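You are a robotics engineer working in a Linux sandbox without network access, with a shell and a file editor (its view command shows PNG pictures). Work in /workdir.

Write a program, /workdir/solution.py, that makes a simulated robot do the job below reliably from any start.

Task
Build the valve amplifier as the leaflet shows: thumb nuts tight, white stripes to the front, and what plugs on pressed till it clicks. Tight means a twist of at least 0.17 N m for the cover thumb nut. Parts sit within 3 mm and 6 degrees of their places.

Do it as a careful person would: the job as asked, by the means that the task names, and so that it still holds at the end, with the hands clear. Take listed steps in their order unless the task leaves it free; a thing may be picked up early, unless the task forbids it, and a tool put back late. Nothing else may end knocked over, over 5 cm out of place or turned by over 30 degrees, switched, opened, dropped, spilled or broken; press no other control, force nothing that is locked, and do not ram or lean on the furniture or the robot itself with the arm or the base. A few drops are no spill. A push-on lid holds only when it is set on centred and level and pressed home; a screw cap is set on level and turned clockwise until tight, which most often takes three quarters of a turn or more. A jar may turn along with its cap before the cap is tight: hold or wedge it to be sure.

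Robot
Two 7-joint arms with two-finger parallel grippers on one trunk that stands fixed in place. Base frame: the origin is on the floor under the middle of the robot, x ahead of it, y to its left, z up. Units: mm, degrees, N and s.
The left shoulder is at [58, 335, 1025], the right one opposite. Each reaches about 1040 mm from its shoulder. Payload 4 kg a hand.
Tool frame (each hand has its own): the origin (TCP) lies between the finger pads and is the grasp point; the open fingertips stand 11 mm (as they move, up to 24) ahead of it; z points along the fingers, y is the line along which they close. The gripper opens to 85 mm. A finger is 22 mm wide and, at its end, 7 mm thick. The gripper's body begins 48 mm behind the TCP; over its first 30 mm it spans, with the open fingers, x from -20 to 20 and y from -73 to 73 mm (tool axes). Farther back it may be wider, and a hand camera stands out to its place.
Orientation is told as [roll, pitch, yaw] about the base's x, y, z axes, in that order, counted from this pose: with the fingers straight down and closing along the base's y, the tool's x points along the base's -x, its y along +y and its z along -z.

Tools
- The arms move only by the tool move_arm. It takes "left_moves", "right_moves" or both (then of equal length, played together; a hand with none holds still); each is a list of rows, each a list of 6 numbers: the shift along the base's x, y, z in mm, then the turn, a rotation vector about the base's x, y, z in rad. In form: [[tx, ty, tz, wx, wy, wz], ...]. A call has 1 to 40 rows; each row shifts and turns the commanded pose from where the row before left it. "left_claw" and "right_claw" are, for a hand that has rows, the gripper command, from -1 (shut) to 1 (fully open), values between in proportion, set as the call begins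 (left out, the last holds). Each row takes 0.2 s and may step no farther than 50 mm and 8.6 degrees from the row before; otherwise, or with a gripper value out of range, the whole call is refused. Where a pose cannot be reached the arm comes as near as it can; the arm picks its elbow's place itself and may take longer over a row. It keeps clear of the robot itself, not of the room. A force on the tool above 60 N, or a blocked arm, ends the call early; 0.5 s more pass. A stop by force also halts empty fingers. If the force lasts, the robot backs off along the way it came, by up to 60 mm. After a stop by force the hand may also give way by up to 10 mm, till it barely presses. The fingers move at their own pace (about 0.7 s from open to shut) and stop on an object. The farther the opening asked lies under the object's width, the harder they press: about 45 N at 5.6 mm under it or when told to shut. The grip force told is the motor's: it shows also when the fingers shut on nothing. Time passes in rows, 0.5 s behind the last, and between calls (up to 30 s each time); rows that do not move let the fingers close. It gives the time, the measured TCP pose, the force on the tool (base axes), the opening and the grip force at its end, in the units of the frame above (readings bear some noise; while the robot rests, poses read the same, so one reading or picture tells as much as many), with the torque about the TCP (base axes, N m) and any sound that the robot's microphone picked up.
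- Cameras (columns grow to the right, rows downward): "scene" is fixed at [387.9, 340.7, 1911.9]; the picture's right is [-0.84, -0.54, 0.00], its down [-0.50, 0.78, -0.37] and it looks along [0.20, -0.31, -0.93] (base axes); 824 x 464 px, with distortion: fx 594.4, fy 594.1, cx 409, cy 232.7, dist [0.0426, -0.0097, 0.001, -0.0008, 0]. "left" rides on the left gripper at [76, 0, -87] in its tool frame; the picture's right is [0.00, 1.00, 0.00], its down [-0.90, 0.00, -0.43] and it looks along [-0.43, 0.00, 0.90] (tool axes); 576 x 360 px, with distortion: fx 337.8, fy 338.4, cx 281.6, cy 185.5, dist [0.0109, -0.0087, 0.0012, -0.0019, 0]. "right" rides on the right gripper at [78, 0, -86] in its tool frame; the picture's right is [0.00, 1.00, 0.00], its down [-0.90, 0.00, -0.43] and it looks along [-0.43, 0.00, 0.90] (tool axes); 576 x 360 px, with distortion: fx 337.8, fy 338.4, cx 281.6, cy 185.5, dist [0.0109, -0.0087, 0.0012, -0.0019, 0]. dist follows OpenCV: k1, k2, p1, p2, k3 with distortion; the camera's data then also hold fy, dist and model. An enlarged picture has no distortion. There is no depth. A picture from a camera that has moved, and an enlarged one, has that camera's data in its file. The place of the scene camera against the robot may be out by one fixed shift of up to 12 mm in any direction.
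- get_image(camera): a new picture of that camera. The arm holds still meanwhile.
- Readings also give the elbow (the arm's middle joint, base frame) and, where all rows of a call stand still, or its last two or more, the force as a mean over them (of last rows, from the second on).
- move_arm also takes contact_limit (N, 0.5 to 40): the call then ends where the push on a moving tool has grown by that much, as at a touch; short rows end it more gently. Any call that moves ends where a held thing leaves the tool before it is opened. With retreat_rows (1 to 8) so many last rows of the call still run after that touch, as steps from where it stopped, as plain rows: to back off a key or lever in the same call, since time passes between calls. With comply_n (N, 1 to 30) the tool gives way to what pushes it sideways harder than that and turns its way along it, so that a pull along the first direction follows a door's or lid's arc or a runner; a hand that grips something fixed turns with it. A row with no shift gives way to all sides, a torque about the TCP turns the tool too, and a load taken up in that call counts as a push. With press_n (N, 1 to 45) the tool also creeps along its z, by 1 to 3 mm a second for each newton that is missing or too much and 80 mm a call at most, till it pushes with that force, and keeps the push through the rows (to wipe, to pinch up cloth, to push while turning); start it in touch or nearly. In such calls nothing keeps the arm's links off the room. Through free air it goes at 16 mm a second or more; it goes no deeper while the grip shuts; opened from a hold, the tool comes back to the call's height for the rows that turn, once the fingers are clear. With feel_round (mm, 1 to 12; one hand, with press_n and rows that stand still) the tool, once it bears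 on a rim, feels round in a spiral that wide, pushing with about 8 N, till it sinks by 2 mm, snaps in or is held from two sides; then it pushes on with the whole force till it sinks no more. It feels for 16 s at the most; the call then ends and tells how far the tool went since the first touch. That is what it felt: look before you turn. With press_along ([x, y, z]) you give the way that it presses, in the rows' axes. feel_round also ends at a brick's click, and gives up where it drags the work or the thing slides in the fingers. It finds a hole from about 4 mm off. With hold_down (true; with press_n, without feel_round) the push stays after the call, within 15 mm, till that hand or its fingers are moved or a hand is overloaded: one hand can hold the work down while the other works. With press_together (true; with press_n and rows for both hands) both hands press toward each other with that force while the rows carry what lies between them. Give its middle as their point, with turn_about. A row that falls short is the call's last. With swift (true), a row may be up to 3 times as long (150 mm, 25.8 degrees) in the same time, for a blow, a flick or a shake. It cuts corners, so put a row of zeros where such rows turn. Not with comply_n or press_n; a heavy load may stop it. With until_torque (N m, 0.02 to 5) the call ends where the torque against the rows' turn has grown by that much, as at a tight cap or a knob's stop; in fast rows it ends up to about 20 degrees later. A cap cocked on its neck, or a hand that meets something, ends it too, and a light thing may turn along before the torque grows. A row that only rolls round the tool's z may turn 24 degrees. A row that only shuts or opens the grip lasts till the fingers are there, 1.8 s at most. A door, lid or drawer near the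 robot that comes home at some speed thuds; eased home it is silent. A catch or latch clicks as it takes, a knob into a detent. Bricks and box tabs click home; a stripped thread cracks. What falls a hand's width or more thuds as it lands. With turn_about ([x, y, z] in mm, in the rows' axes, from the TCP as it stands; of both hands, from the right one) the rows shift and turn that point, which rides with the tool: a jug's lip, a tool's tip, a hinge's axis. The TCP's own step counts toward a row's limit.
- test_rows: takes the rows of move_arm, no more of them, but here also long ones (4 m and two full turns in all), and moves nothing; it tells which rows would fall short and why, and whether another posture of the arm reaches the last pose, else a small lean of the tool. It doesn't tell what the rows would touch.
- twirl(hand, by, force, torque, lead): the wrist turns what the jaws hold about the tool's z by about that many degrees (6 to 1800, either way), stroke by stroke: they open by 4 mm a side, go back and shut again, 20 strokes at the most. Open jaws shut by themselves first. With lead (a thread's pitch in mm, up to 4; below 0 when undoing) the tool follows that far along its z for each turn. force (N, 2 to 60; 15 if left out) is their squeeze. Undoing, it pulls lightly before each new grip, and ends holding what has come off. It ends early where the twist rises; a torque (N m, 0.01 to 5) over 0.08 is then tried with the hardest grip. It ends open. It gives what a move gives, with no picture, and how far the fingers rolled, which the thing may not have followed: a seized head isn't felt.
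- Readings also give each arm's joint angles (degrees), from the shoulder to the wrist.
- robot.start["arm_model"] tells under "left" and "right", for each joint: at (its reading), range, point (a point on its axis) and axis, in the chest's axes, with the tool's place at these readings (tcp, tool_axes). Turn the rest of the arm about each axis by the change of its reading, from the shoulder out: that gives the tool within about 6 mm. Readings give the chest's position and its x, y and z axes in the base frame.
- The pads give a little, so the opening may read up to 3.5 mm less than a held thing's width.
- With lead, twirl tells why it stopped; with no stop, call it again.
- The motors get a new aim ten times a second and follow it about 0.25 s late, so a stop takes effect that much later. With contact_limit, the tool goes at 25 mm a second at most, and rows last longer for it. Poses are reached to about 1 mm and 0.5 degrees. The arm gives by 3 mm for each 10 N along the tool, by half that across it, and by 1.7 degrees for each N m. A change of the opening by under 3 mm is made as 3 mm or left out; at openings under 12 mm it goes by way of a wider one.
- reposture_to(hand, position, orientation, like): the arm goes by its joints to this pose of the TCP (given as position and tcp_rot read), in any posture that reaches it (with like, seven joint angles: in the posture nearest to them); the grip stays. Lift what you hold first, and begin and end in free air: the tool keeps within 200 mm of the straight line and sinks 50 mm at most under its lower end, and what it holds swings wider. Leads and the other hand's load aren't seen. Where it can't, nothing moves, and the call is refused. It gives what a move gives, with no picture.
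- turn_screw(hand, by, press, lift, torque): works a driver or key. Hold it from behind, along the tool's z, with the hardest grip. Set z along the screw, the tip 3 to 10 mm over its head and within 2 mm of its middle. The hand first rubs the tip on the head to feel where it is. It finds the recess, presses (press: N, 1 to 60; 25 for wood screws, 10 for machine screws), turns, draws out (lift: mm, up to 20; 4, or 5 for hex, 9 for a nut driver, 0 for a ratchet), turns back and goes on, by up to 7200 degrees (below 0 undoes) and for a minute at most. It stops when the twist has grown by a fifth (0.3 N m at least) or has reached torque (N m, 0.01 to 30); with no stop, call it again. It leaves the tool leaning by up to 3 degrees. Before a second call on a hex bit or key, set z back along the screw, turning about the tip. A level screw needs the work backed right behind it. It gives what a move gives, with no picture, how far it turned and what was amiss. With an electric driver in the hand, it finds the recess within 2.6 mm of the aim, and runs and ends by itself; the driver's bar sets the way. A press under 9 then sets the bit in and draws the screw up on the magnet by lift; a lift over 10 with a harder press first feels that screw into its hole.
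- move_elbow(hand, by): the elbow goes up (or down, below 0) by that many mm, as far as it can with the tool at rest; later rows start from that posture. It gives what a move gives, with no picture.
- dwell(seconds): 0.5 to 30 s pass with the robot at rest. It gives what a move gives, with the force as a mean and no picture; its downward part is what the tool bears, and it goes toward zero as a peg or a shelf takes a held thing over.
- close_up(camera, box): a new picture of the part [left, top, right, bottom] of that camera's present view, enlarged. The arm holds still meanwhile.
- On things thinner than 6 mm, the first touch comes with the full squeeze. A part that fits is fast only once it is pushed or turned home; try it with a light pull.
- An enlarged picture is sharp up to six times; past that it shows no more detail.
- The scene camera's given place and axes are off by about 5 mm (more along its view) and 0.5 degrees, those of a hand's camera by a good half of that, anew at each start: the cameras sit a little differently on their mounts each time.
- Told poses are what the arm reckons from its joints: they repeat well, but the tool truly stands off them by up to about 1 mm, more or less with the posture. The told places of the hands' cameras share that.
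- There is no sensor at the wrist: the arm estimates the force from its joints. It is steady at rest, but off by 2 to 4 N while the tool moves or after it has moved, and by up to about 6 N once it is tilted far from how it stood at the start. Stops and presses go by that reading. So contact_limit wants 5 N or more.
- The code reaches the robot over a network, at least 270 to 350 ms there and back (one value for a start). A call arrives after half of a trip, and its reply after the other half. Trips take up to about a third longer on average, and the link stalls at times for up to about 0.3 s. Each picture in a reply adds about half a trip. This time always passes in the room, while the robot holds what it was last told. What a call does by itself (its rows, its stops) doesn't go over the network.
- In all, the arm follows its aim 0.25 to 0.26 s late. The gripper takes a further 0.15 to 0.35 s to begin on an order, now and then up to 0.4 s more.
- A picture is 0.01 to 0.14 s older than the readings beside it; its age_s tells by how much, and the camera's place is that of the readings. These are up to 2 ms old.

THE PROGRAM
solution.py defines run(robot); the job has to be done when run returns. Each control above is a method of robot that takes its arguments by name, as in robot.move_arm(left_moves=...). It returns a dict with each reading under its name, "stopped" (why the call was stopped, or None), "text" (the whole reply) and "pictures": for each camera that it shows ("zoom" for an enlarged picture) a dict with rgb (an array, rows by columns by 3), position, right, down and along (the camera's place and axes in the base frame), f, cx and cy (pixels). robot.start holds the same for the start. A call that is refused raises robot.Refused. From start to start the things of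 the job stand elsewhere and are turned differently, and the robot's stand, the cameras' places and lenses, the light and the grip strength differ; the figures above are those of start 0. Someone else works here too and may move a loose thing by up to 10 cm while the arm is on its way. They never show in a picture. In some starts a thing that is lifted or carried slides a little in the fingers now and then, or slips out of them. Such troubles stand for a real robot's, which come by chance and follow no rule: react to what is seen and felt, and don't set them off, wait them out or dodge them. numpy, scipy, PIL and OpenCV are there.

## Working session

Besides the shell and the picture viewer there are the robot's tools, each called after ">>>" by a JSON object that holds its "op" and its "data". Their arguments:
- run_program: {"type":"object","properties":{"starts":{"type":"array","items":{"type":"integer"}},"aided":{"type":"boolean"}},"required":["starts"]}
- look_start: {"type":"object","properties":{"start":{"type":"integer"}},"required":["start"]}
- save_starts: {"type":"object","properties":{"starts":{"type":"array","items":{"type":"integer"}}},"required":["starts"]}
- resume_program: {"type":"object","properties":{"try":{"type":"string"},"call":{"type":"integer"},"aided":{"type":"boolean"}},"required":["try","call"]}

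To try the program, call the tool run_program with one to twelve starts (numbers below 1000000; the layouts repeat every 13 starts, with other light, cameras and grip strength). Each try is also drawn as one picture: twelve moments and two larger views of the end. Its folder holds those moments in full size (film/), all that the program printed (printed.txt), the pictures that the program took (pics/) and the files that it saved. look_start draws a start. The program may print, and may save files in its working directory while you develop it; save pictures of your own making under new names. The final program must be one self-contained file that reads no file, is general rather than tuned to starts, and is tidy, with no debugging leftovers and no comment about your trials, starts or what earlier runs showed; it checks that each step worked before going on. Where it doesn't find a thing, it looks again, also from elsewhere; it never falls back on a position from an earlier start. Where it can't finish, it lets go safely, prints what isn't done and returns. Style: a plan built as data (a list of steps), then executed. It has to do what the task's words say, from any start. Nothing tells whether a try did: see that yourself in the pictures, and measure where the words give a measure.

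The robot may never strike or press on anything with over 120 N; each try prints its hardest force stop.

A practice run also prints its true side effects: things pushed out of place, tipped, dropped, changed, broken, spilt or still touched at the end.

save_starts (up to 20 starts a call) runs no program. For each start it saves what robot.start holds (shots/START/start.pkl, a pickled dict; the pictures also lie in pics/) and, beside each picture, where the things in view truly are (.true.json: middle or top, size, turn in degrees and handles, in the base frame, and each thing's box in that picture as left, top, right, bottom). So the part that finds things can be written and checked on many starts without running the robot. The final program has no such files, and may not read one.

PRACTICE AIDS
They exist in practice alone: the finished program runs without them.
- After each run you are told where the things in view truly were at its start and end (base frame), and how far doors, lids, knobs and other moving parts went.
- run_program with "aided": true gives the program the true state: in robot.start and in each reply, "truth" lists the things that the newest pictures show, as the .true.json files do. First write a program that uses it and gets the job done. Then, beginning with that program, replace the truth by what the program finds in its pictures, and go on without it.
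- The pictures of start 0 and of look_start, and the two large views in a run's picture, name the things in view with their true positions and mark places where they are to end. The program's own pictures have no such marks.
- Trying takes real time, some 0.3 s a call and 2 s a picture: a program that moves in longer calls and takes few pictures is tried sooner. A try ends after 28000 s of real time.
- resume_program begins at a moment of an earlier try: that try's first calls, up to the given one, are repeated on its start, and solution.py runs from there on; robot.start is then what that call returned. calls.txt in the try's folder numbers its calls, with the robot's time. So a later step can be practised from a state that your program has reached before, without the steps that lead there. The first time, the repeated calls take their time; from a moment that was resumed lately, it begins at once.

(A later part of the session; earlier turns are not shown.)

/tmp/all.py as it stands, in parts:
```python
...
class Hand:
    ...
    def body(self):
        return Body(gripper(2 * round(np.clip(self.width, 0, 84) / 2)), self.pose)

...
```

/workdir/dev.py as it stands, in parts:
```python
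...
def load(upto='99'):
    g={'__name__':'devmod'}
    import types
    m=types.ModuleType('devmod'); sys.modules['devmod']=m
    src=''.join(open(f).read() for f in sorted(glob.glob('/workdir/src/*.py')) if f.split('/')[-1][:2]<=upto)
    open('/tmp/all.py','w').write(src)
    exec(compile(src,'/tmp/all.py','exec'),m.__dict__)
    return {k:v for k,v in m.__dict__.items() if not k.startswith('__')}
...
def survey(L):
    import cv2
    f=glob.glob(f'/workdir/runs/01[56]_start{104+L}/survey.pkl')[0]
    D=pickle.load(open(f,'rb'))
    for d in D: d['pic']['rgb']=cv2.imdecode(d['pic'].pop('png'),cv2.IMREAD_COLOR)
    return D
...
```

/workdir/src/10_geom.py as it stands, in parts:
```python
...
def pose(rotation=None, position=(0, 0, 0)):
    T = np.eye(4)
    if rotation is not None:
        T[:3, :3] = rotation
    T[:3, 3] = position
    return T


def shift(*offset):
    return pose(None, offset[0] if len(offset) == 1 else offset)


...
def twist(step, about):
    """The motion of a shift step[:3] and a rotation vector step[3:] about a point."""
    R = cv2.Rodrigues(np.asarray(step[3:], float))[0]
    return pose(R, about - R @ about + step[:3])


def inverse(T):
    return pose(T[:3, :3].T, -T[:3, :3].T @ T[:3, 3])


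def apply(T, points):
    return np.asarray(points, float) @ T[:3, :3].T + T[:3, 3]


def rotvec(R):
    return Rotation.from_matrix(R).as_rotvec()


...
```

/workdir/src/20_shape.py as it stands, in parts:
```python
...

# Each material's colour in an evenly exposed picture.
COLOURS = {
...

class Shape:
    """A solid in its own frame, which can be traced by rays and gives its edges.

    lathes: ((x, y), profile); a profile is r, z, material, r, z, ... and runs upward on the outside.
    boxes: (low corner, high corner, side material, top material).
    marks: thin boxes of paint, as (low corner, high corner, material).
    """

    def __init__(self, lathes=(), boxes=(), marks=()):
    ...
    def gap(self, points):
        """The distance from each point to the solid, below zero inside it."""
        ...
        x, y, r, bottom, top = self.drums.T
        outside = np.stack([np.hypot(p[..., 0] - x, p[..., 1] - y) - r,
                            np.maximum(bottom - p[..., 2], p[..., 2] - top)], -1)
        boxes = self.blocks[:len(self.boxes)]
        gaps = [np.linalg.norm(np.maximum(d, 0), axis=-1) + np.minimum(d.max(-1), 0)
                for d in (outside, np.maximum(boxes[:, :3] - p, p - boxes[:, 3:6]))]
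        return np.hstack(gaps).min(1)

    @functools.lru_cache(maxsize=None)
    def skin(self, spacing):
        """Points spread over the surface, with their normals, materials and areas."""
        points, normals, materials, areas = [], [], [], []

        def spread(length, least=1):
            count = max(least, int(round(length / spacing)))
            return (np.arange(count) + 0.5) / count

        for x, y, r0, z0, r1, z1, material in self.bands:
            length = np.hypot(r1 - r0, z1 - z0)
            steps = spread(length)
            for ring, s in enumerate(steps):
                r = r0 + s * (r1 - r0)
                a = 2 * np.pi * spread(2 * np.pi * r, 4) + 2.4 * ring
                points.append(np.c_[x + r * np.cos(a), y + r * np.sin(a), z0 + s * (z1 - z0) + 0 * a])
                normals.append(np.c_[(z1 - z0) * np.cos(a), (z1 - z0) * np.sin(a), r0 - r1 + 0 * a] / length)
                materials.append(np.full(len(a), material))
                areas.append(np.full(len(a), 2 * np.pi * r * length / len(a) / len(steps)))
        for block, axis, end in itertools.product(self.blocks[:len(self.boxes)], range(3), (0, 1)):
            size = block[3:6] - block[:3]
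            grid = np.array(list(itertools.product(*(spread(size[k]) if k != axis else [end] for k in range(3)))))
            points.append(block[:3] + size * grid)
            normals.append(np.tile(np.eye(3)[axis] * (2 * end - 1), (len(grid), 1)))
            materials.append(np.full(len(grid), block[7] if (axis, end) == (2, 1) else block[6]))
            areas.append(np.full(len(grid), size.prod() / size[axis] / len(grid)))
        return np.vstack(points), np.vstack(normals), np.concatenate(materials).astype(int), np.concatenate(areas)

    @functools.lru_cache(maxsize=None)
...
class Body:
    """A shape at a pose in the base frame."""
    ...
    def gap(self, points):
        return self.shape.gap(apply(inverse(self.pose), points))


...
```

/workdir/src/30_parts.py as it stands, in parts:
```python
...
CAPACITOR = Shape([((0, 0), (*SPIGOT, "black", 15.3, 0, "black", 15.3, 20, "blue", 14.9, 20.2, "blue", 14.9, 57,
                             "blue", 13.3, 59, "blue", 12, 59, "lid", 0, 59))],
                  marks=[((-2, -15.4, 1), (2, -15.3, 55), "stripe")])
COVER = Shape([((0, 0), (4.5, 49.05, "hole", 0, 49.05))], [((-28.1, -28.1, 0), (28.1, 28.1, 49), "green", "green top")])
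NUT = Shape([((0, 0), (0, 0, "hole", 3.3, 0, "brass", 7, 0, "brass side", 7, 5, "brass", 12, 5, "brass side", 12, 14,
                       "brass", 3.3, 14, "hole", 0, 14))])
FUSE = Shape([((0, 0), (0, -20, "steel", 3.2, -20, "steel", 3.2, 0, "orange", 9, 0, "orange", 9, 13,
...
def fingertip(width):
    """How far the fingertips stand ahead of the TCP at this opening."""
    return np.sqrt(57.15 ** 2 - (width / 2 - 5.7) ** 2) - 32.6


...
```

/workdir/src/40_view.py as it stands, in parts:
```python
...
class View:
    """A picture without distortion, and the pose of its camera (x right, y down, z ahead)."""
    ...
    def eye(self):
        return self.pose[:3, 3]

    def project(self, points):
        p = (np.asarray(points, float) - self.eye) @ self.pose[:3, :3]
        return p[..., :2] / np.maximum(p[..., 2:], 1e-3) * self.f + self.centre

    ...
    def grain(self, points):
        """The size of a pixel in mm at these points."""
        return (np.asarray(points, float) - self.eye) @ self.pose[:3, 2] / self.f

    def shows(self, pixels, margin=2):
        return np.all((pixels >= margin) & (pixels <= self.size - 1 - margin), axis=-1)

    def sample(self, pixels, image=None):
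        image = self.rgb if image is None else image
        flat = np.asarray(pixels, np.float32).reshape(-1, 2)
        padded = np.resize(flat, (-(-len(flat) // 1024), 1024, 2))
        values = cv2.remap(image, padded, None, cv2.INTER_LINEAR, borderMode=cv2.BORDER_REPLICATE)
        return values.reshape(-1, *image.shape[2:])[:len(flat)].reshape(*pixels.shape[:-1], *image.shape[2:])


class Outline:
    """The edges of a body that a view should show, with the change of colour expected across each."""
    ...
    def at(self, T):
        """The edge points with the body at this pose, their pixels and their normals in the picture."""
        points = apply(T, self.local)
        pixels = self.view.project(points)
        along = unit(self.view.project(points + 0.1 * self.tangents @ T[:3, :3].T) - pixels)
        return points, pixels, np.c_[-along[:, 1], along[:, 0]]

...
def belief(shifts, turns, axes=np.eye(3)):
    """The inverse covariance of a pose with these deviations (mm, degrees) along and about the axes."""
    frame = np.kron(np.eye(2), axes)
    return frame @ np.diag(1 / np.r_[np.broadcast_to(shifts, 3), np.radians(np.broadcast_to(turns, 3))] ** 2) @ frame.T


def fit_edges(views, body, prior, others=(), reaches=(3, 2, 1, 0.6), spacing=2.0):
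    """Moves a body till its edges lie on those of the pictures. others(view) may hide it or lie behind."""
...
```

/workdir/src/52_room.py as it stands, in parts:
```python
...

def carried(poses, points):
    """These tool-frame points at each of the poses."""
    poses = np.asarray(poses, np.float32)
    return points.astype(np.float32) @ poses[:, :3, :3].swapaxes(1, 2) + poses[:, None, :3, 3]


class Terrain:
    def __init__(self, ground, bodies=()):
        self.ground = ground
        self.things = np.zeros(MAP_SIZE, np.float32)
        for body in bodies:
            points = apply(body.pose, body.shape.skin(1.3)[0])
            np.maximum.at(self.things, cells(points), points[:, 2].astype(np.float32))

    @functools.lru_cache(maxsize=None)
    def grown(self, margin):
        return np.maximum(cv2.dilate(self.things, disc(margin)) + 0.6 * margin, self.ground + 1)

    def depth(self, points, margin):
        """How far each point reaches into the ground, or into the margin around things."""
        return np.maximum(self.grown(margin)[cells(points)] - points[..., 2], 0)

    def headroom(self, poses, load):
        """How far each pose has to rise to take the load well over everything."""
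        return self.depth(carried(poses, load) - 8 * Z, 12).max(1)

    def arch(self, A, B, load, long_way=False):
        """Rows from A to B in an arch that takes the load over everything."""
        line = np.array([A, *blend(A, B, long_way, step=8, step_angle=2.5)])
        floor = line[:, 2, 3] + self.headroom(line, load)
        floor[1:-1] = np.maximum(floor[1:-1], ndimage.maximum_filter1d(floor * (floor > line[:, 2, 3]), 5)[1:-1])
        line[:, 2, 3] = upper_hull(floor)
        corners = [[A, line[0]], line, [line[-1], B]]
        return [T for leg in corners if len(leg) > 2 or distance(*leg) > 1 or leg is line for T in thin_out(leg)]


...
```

View /workdir/view/a.png

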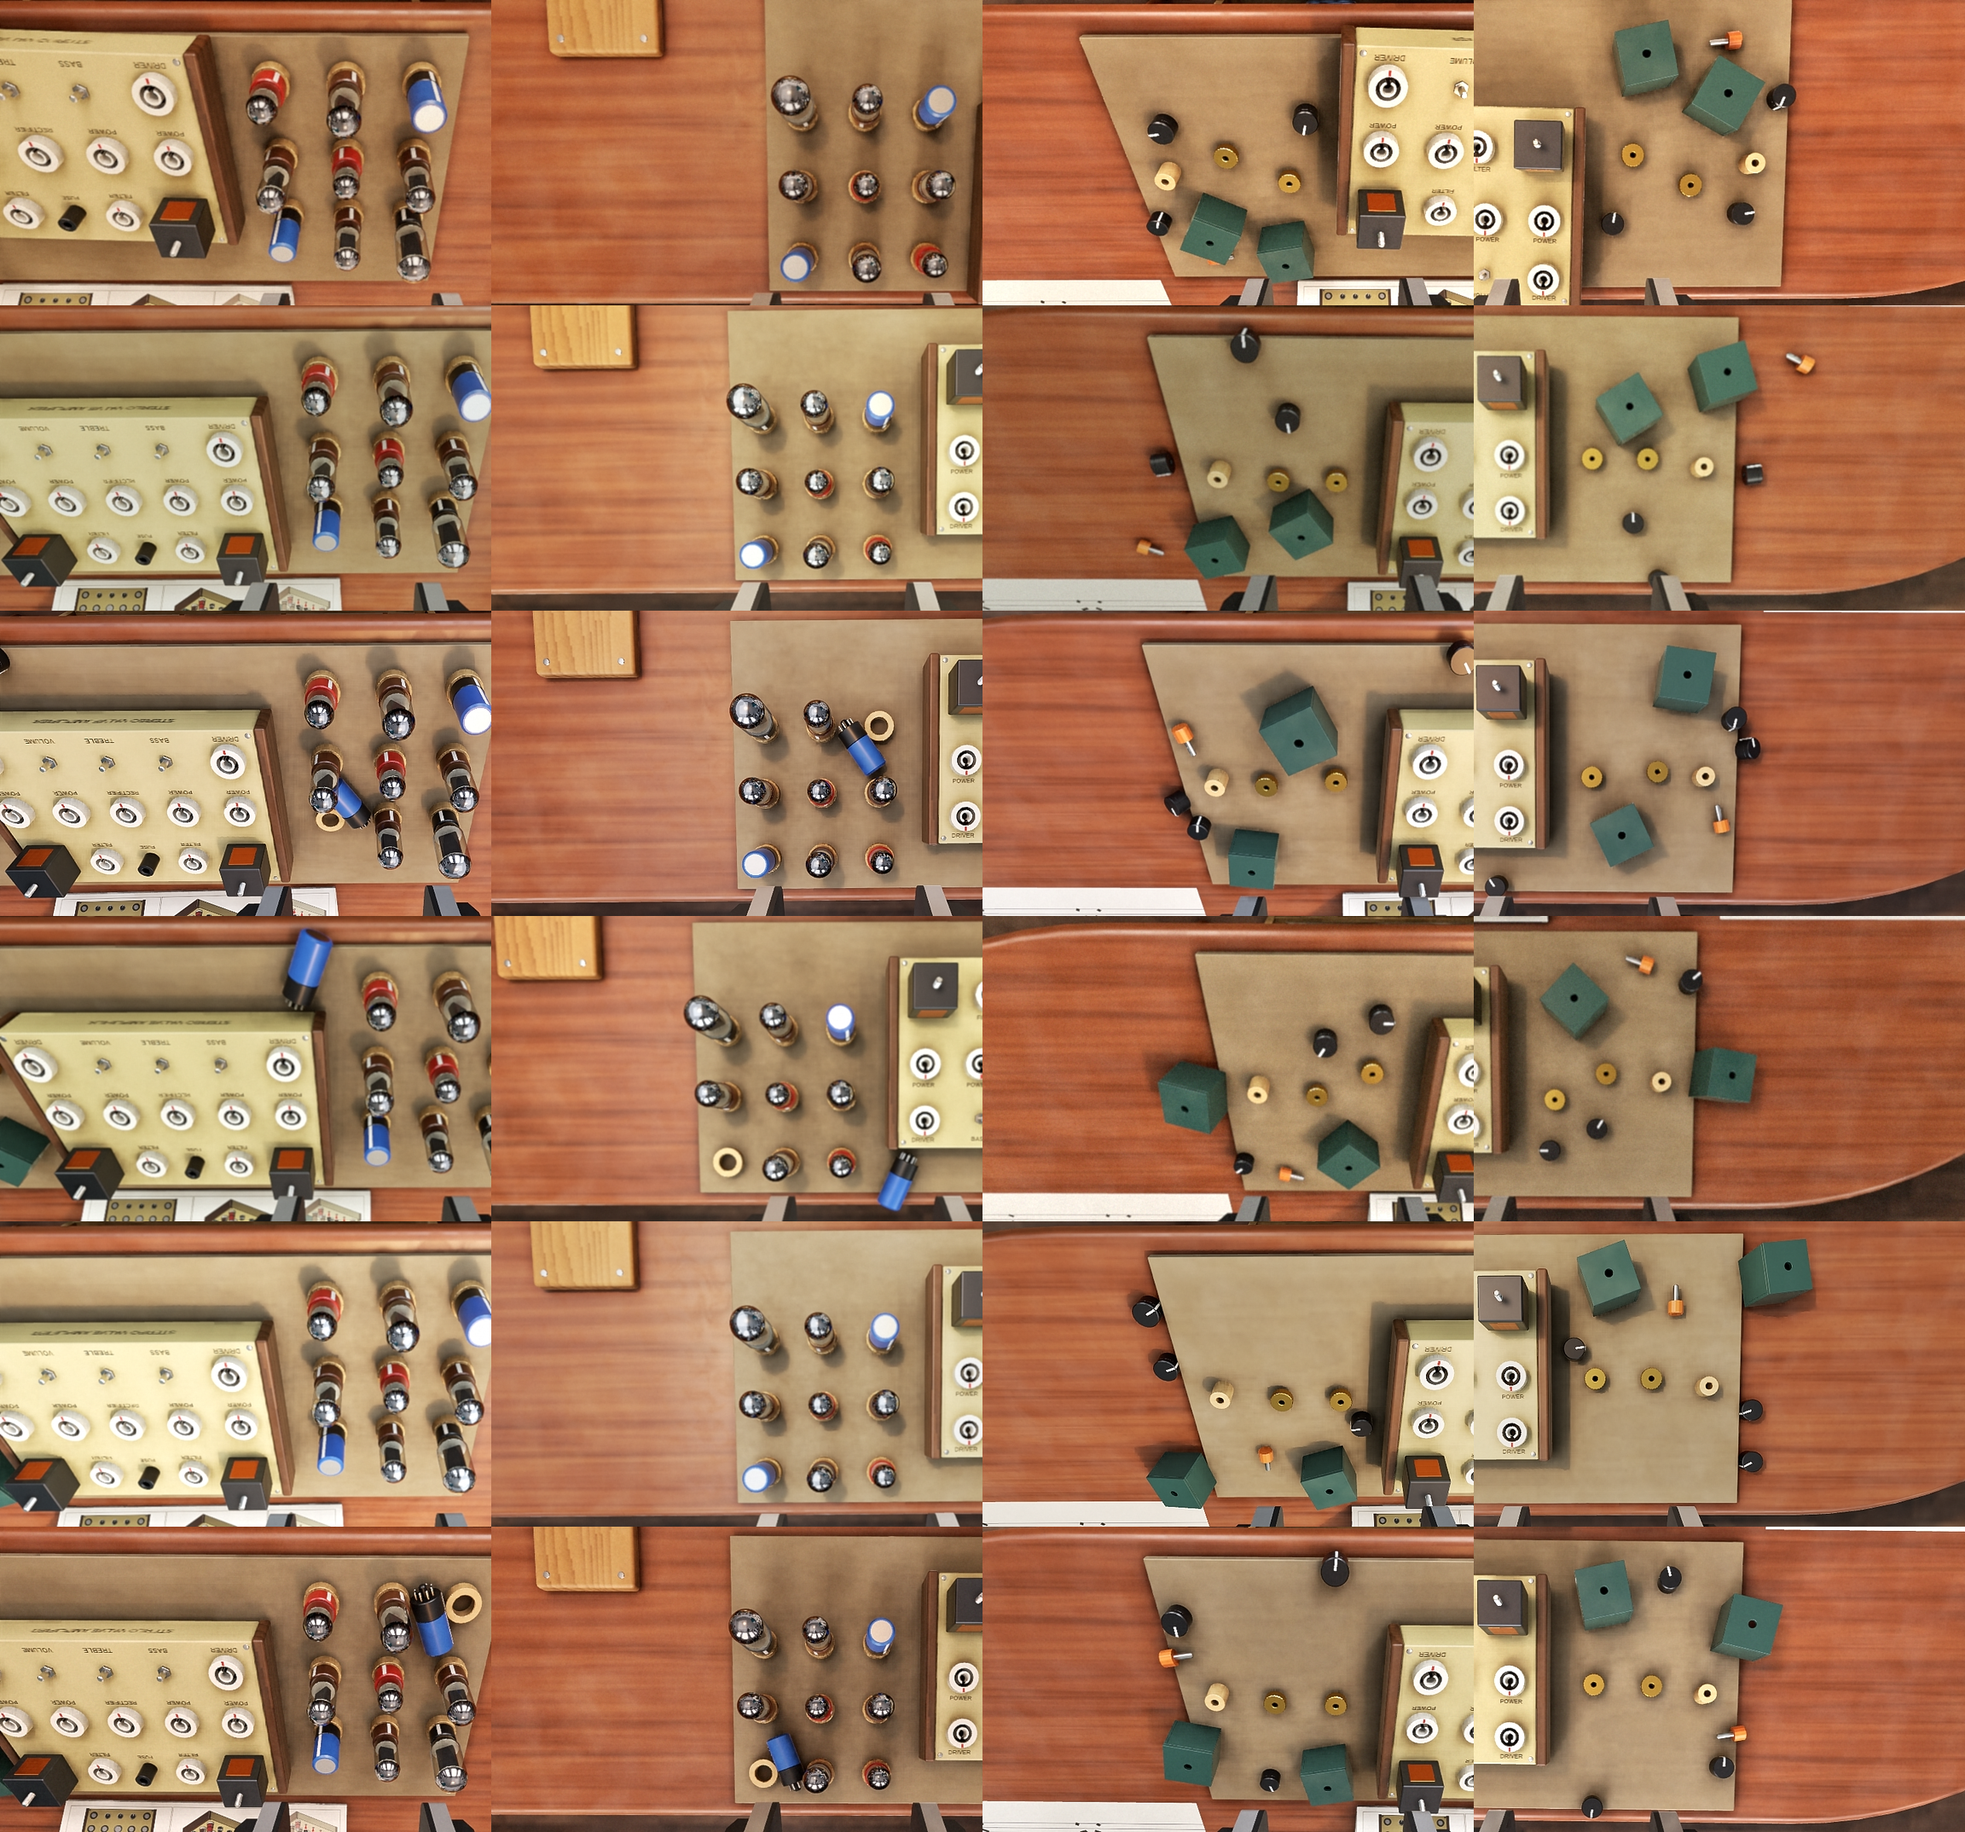

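View /workdir/view/b.png

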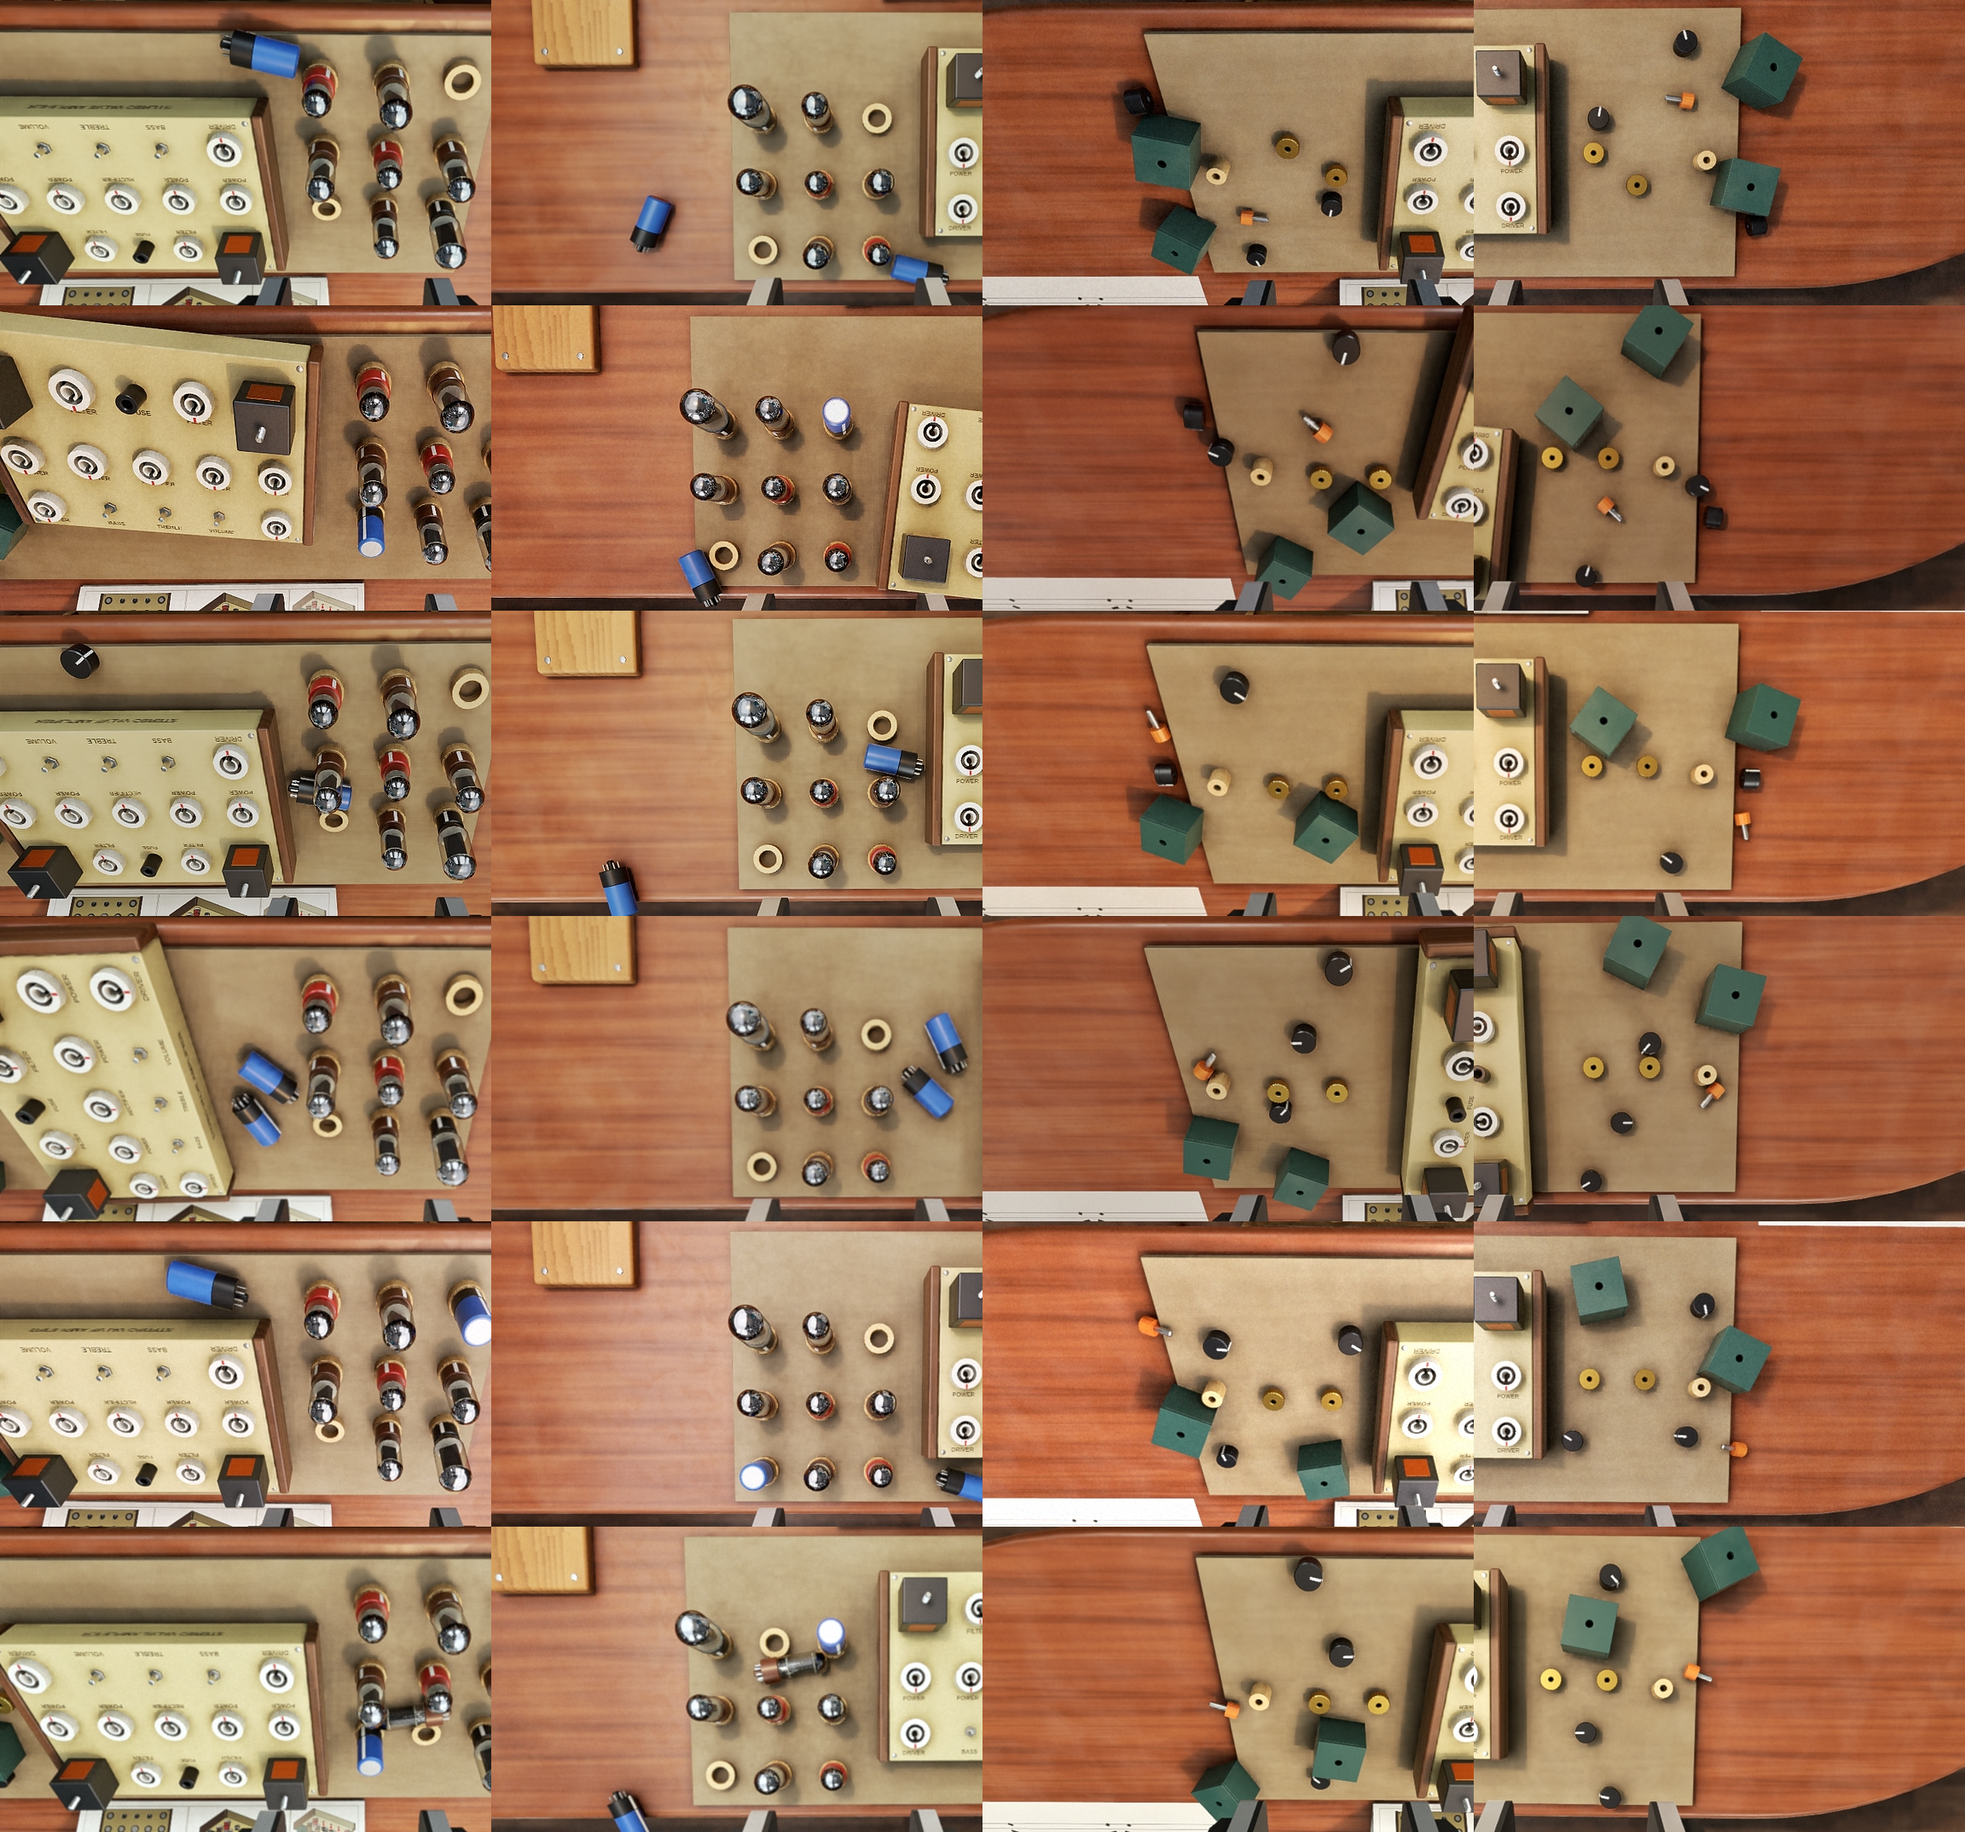

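```bash
cd /workdir; python3 - <<'E'
s=open('src/20_shape.py').read()
a=s.index("# Each material's colour"); b=s.index('class Shape')
s=s[:a]+'''# Each material's colour in an evenly exposed picture, and how much its brightness and its hue vary.
LOOKS = {
    "mat": (168, 142, 102, 0.18, 0.04), "table": (180, 100, 68, 0.18, 0.07), "plate": (232, 218, 150, 0.12, 0.04),
    "wall": (150, 135, 80, 0.25, 0.06), "cheek": (120, 72, 48, 0.25, 0.07), "china": (250, 246, 235, 0.12, 0.04),
    "china side": (205, 195, 175, 0.15, 0.05), "hole": (25, 22, 18, 0.4, 0.1), "groove": (70, 62, 52, 0.6, 0.06),
    "mark": (215, 65, 60, 0.2, 0.15), "iron": (58, 56, 54, 0.3, 0.07), "steel": (190, 185, 170, 0.3, 0.06),
    "green top": (78, 118, 98, 0.2, 0.07), "green": (36, 66, 54, 0.25, 0.07), "brass": (205, 165, 60, 0.2, 0.1),
    "brass side": (150, 105, 35, 0.3, 0.12), "orange": (230, 125, 50, 0.2, 0.12), "black": (36, 33, 30, 0.35, 0.07),
    "stripe": (225, 222, 212, 0.2, 0.05), "blue": (35, 70, 170, 0.3, 0.15), "lid": (215, 212, 205, 0.2, 0.06),
    "red": (170, 35, 30, 0.25, 0.15), "brown": (78, 38, 22, 0.25, 0.1), "glass": (90, 80, 65, 0.45, 0.1),
    "mirror": (90, 95, 102, 0.55, 0.07), "wood top": (225, 190, 125, 0.12, 0.05), "wood": (165, 125, 70, 0.25, 0.07),
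    "finger": (45, 44, 44, 0.5, 0.06), "rubber": (30, 29, 29, 0.3, 0.06), "pad": (140, 135, 135, 0.3, 0.06),
}
MATERIAL = {name: index for index, name in enumerate(LOOKS)}
PALETTE, SPREAD = np.hsplit(np.array(list(LOOKS.values()), np.float32), [3])
SHINY = np.array([name in ("steel", "mirror", "glass", "finger", "lid") for name in LOOKS])


'''+s[b:]
s=s.replace('''        return np.vstack(points), np.vstack(normals), np.concatenate(materials).astype(int), np.concatenate(areas)
''','''        skin = np.vstack(points), np.vstack(normals), np.concatenate(materials).astype(int), np.concatenate(areas)
        bare = self.gap(skin[0] + skin[1], boxes_only=True) > 0
        return [column[bare] for column in skin]
''') if False else s
open('src/20_shape.py','w').write(s)

s=open('src/30_parts.py').read()
s=s.replace('''@functools.lru_cache(maxsize=None)
def gripper(width):''','''def pad_edges(width):
    """The light edges of the finger pads, as the hand's camera sees them, against the dark of the fingers."""
    half, tip = width / 2, fingertip(width)
    return Shape(boxes=[((10, -200, -200), (10.95, 200, 200), "rubber", "rubber")],
                 marks=[((10.95, y, tip - 37.5), (11, y + 5.1, tip - 3.6), "pad") for y in (half + 1.7, -half - 6.8)])


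@functools.lru_cache(maxsize=None)
def gripper(width):''')
s=s.replace('''NUT = Shape([((0, 0), (0, 0, "hole", 3.3, 0, "brass", 7, 0, "brass side", 7, 5, "brass", 12, 5, "brass side", 12, 14,
                       "brass", 3.3, 14, "hole", 0, 14))])''','''NUT = Shape([((0, 0), (0, 0, "hole", 3.6, 0, "brass", 7, 0, "brass side", 7, 5, "brass", 12.4, 5, "brass side",
                       12.4, 14, "brass", 3.6, 14, "hole", 0, 14))])''').replace('''"blue", 12, 59, "lid"''','''"blue", 11.5, 59, "lid"''')
open('src/30_parts.py','w').write(s)

s=open('src/40_view.py').read()
s+='''

def slide_to_edges(views, body, motions, others=(), blur=1.0):
    """The pose, out of those that these small motions give, whose edges show best. blur is in mm."""
    poses = np.asarray(motions) @ body.pose
    scores = np.zeros(len(poses))
    for view in views:
        outline = Outline(view, body, others, max(2.0, body.shape.radius / 30))
        if len(outline.local) > 3:
            points, _, normals = outline.at(body.pose)
            soft = blur / np.median(view.grain(points))
            image = cv2.GaussianBlur(view.rgb, (0, 0), soft)
            pixels = view.project(carried(poses, outline.local))
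            change = view.sample(pixels + soft * normals, image) - view.sample(pixels - soft * normals, image)
            response = np.where(outline.vague, 0.7 * np.linalg.norm(change, axis=2), np.sum(change * outline.step, 2))
            scores += np.sum(np.tanh(response / 40) * view.shows(pixels), 1)
    return poses[scores.argmax()]


def lattice(reach, pitch, axes=np.eye(3)):
    """Shifts on a grid, up to the reach along each of the axes."""
    steps = [np.arange(-(r // pitch), r // pitch + 1) * pitch for r in np.broadcast_to(reach, 3)]
    return np.array([shift(axes @ offset) for offset in itertools.product(*steps)])
'''
open('src/40_view.py','w').write(s)
s=open('src/52_room.py').read()
a=s.index('def carried'); b=s.index('class Terrain')
c=s[a:b]; open('src/52_room.py','w').write(s[:a]+s[b:])
s=open('src/10_geom.py').read()
s=s.replace('def rotvec',c.replace('These tool-frame points at each of the poses','These points of a frame, at each of its poses')+'def rotvec')
open('src/10_geom.py','w').write(s)
E
cat > t10.py <<'E'
from ba import *
np.set_printoptions(precision=2,suppress=True,linewidth=200)
M=pickle.load(open('data/mounts.pkl','rb'))
R={0:[],1:[],2:[]}; C={}
t=time.time()
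for L in range(13):
    D=survey(L)
    for n in ('left','right'):
        ds=[d for d in D if d['cam']==n]; ms=[inverse(d['pose'])@View(d['pic']).told for d in ds]
        m=pose(Rotation.from_matrix([x[:3,:3] for x in ms]).mean().as_matrix(),np.mean([x[:3,3] for x in ms],0))
        for k,d in enumerate([d for d in ds if d['tag']=='finger']):
            v=View(d['pic']); v.pose=m
            S=pad_edges(d['width'])
            T=slide_to_edges([v],Body(S,np.eye(4)),lattice((8,8,11),1.5,m[:3,:3]),blur=1.0)
            f=fit_edges([v],Body(S,T),belief(4,.001),reaches=(1.5,1,.5,.5),spacing=1)
            true=inverse(f.pose)@m; ba_=m@twist(M[L][0][n],np.zeros(3))
            P=np.array([0,0,30.]); e=apply(true,apply(inverse(ba_),P))-P
            R[k].append(np.r_[e,f.support])
            if k==1: C[L,n]=inverse(m)@true
for k in R: a=np.array(R[k]); print(k,np.median(a,0),a.std(0),a[:,3].min())
print(time.time()-t)
pickle.dump(C,open('data/corr.pkl','wb'))
E
python3 t10.py
```

```text
0 [ 0.25 -0.06  0.8   0.92] [0.33 0.3  1.49 0.07] 0.750885367265391
1 [ 0.29 -0.08  0.48  0.85] [2.92 1.88 4.99 0.13] 0.42582683656640785
2 [ 0.24 -0.06  0.53  0.99] [0.33 0.31 0.49 0.03] 0.8833694776060094
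3.937371015548706
```

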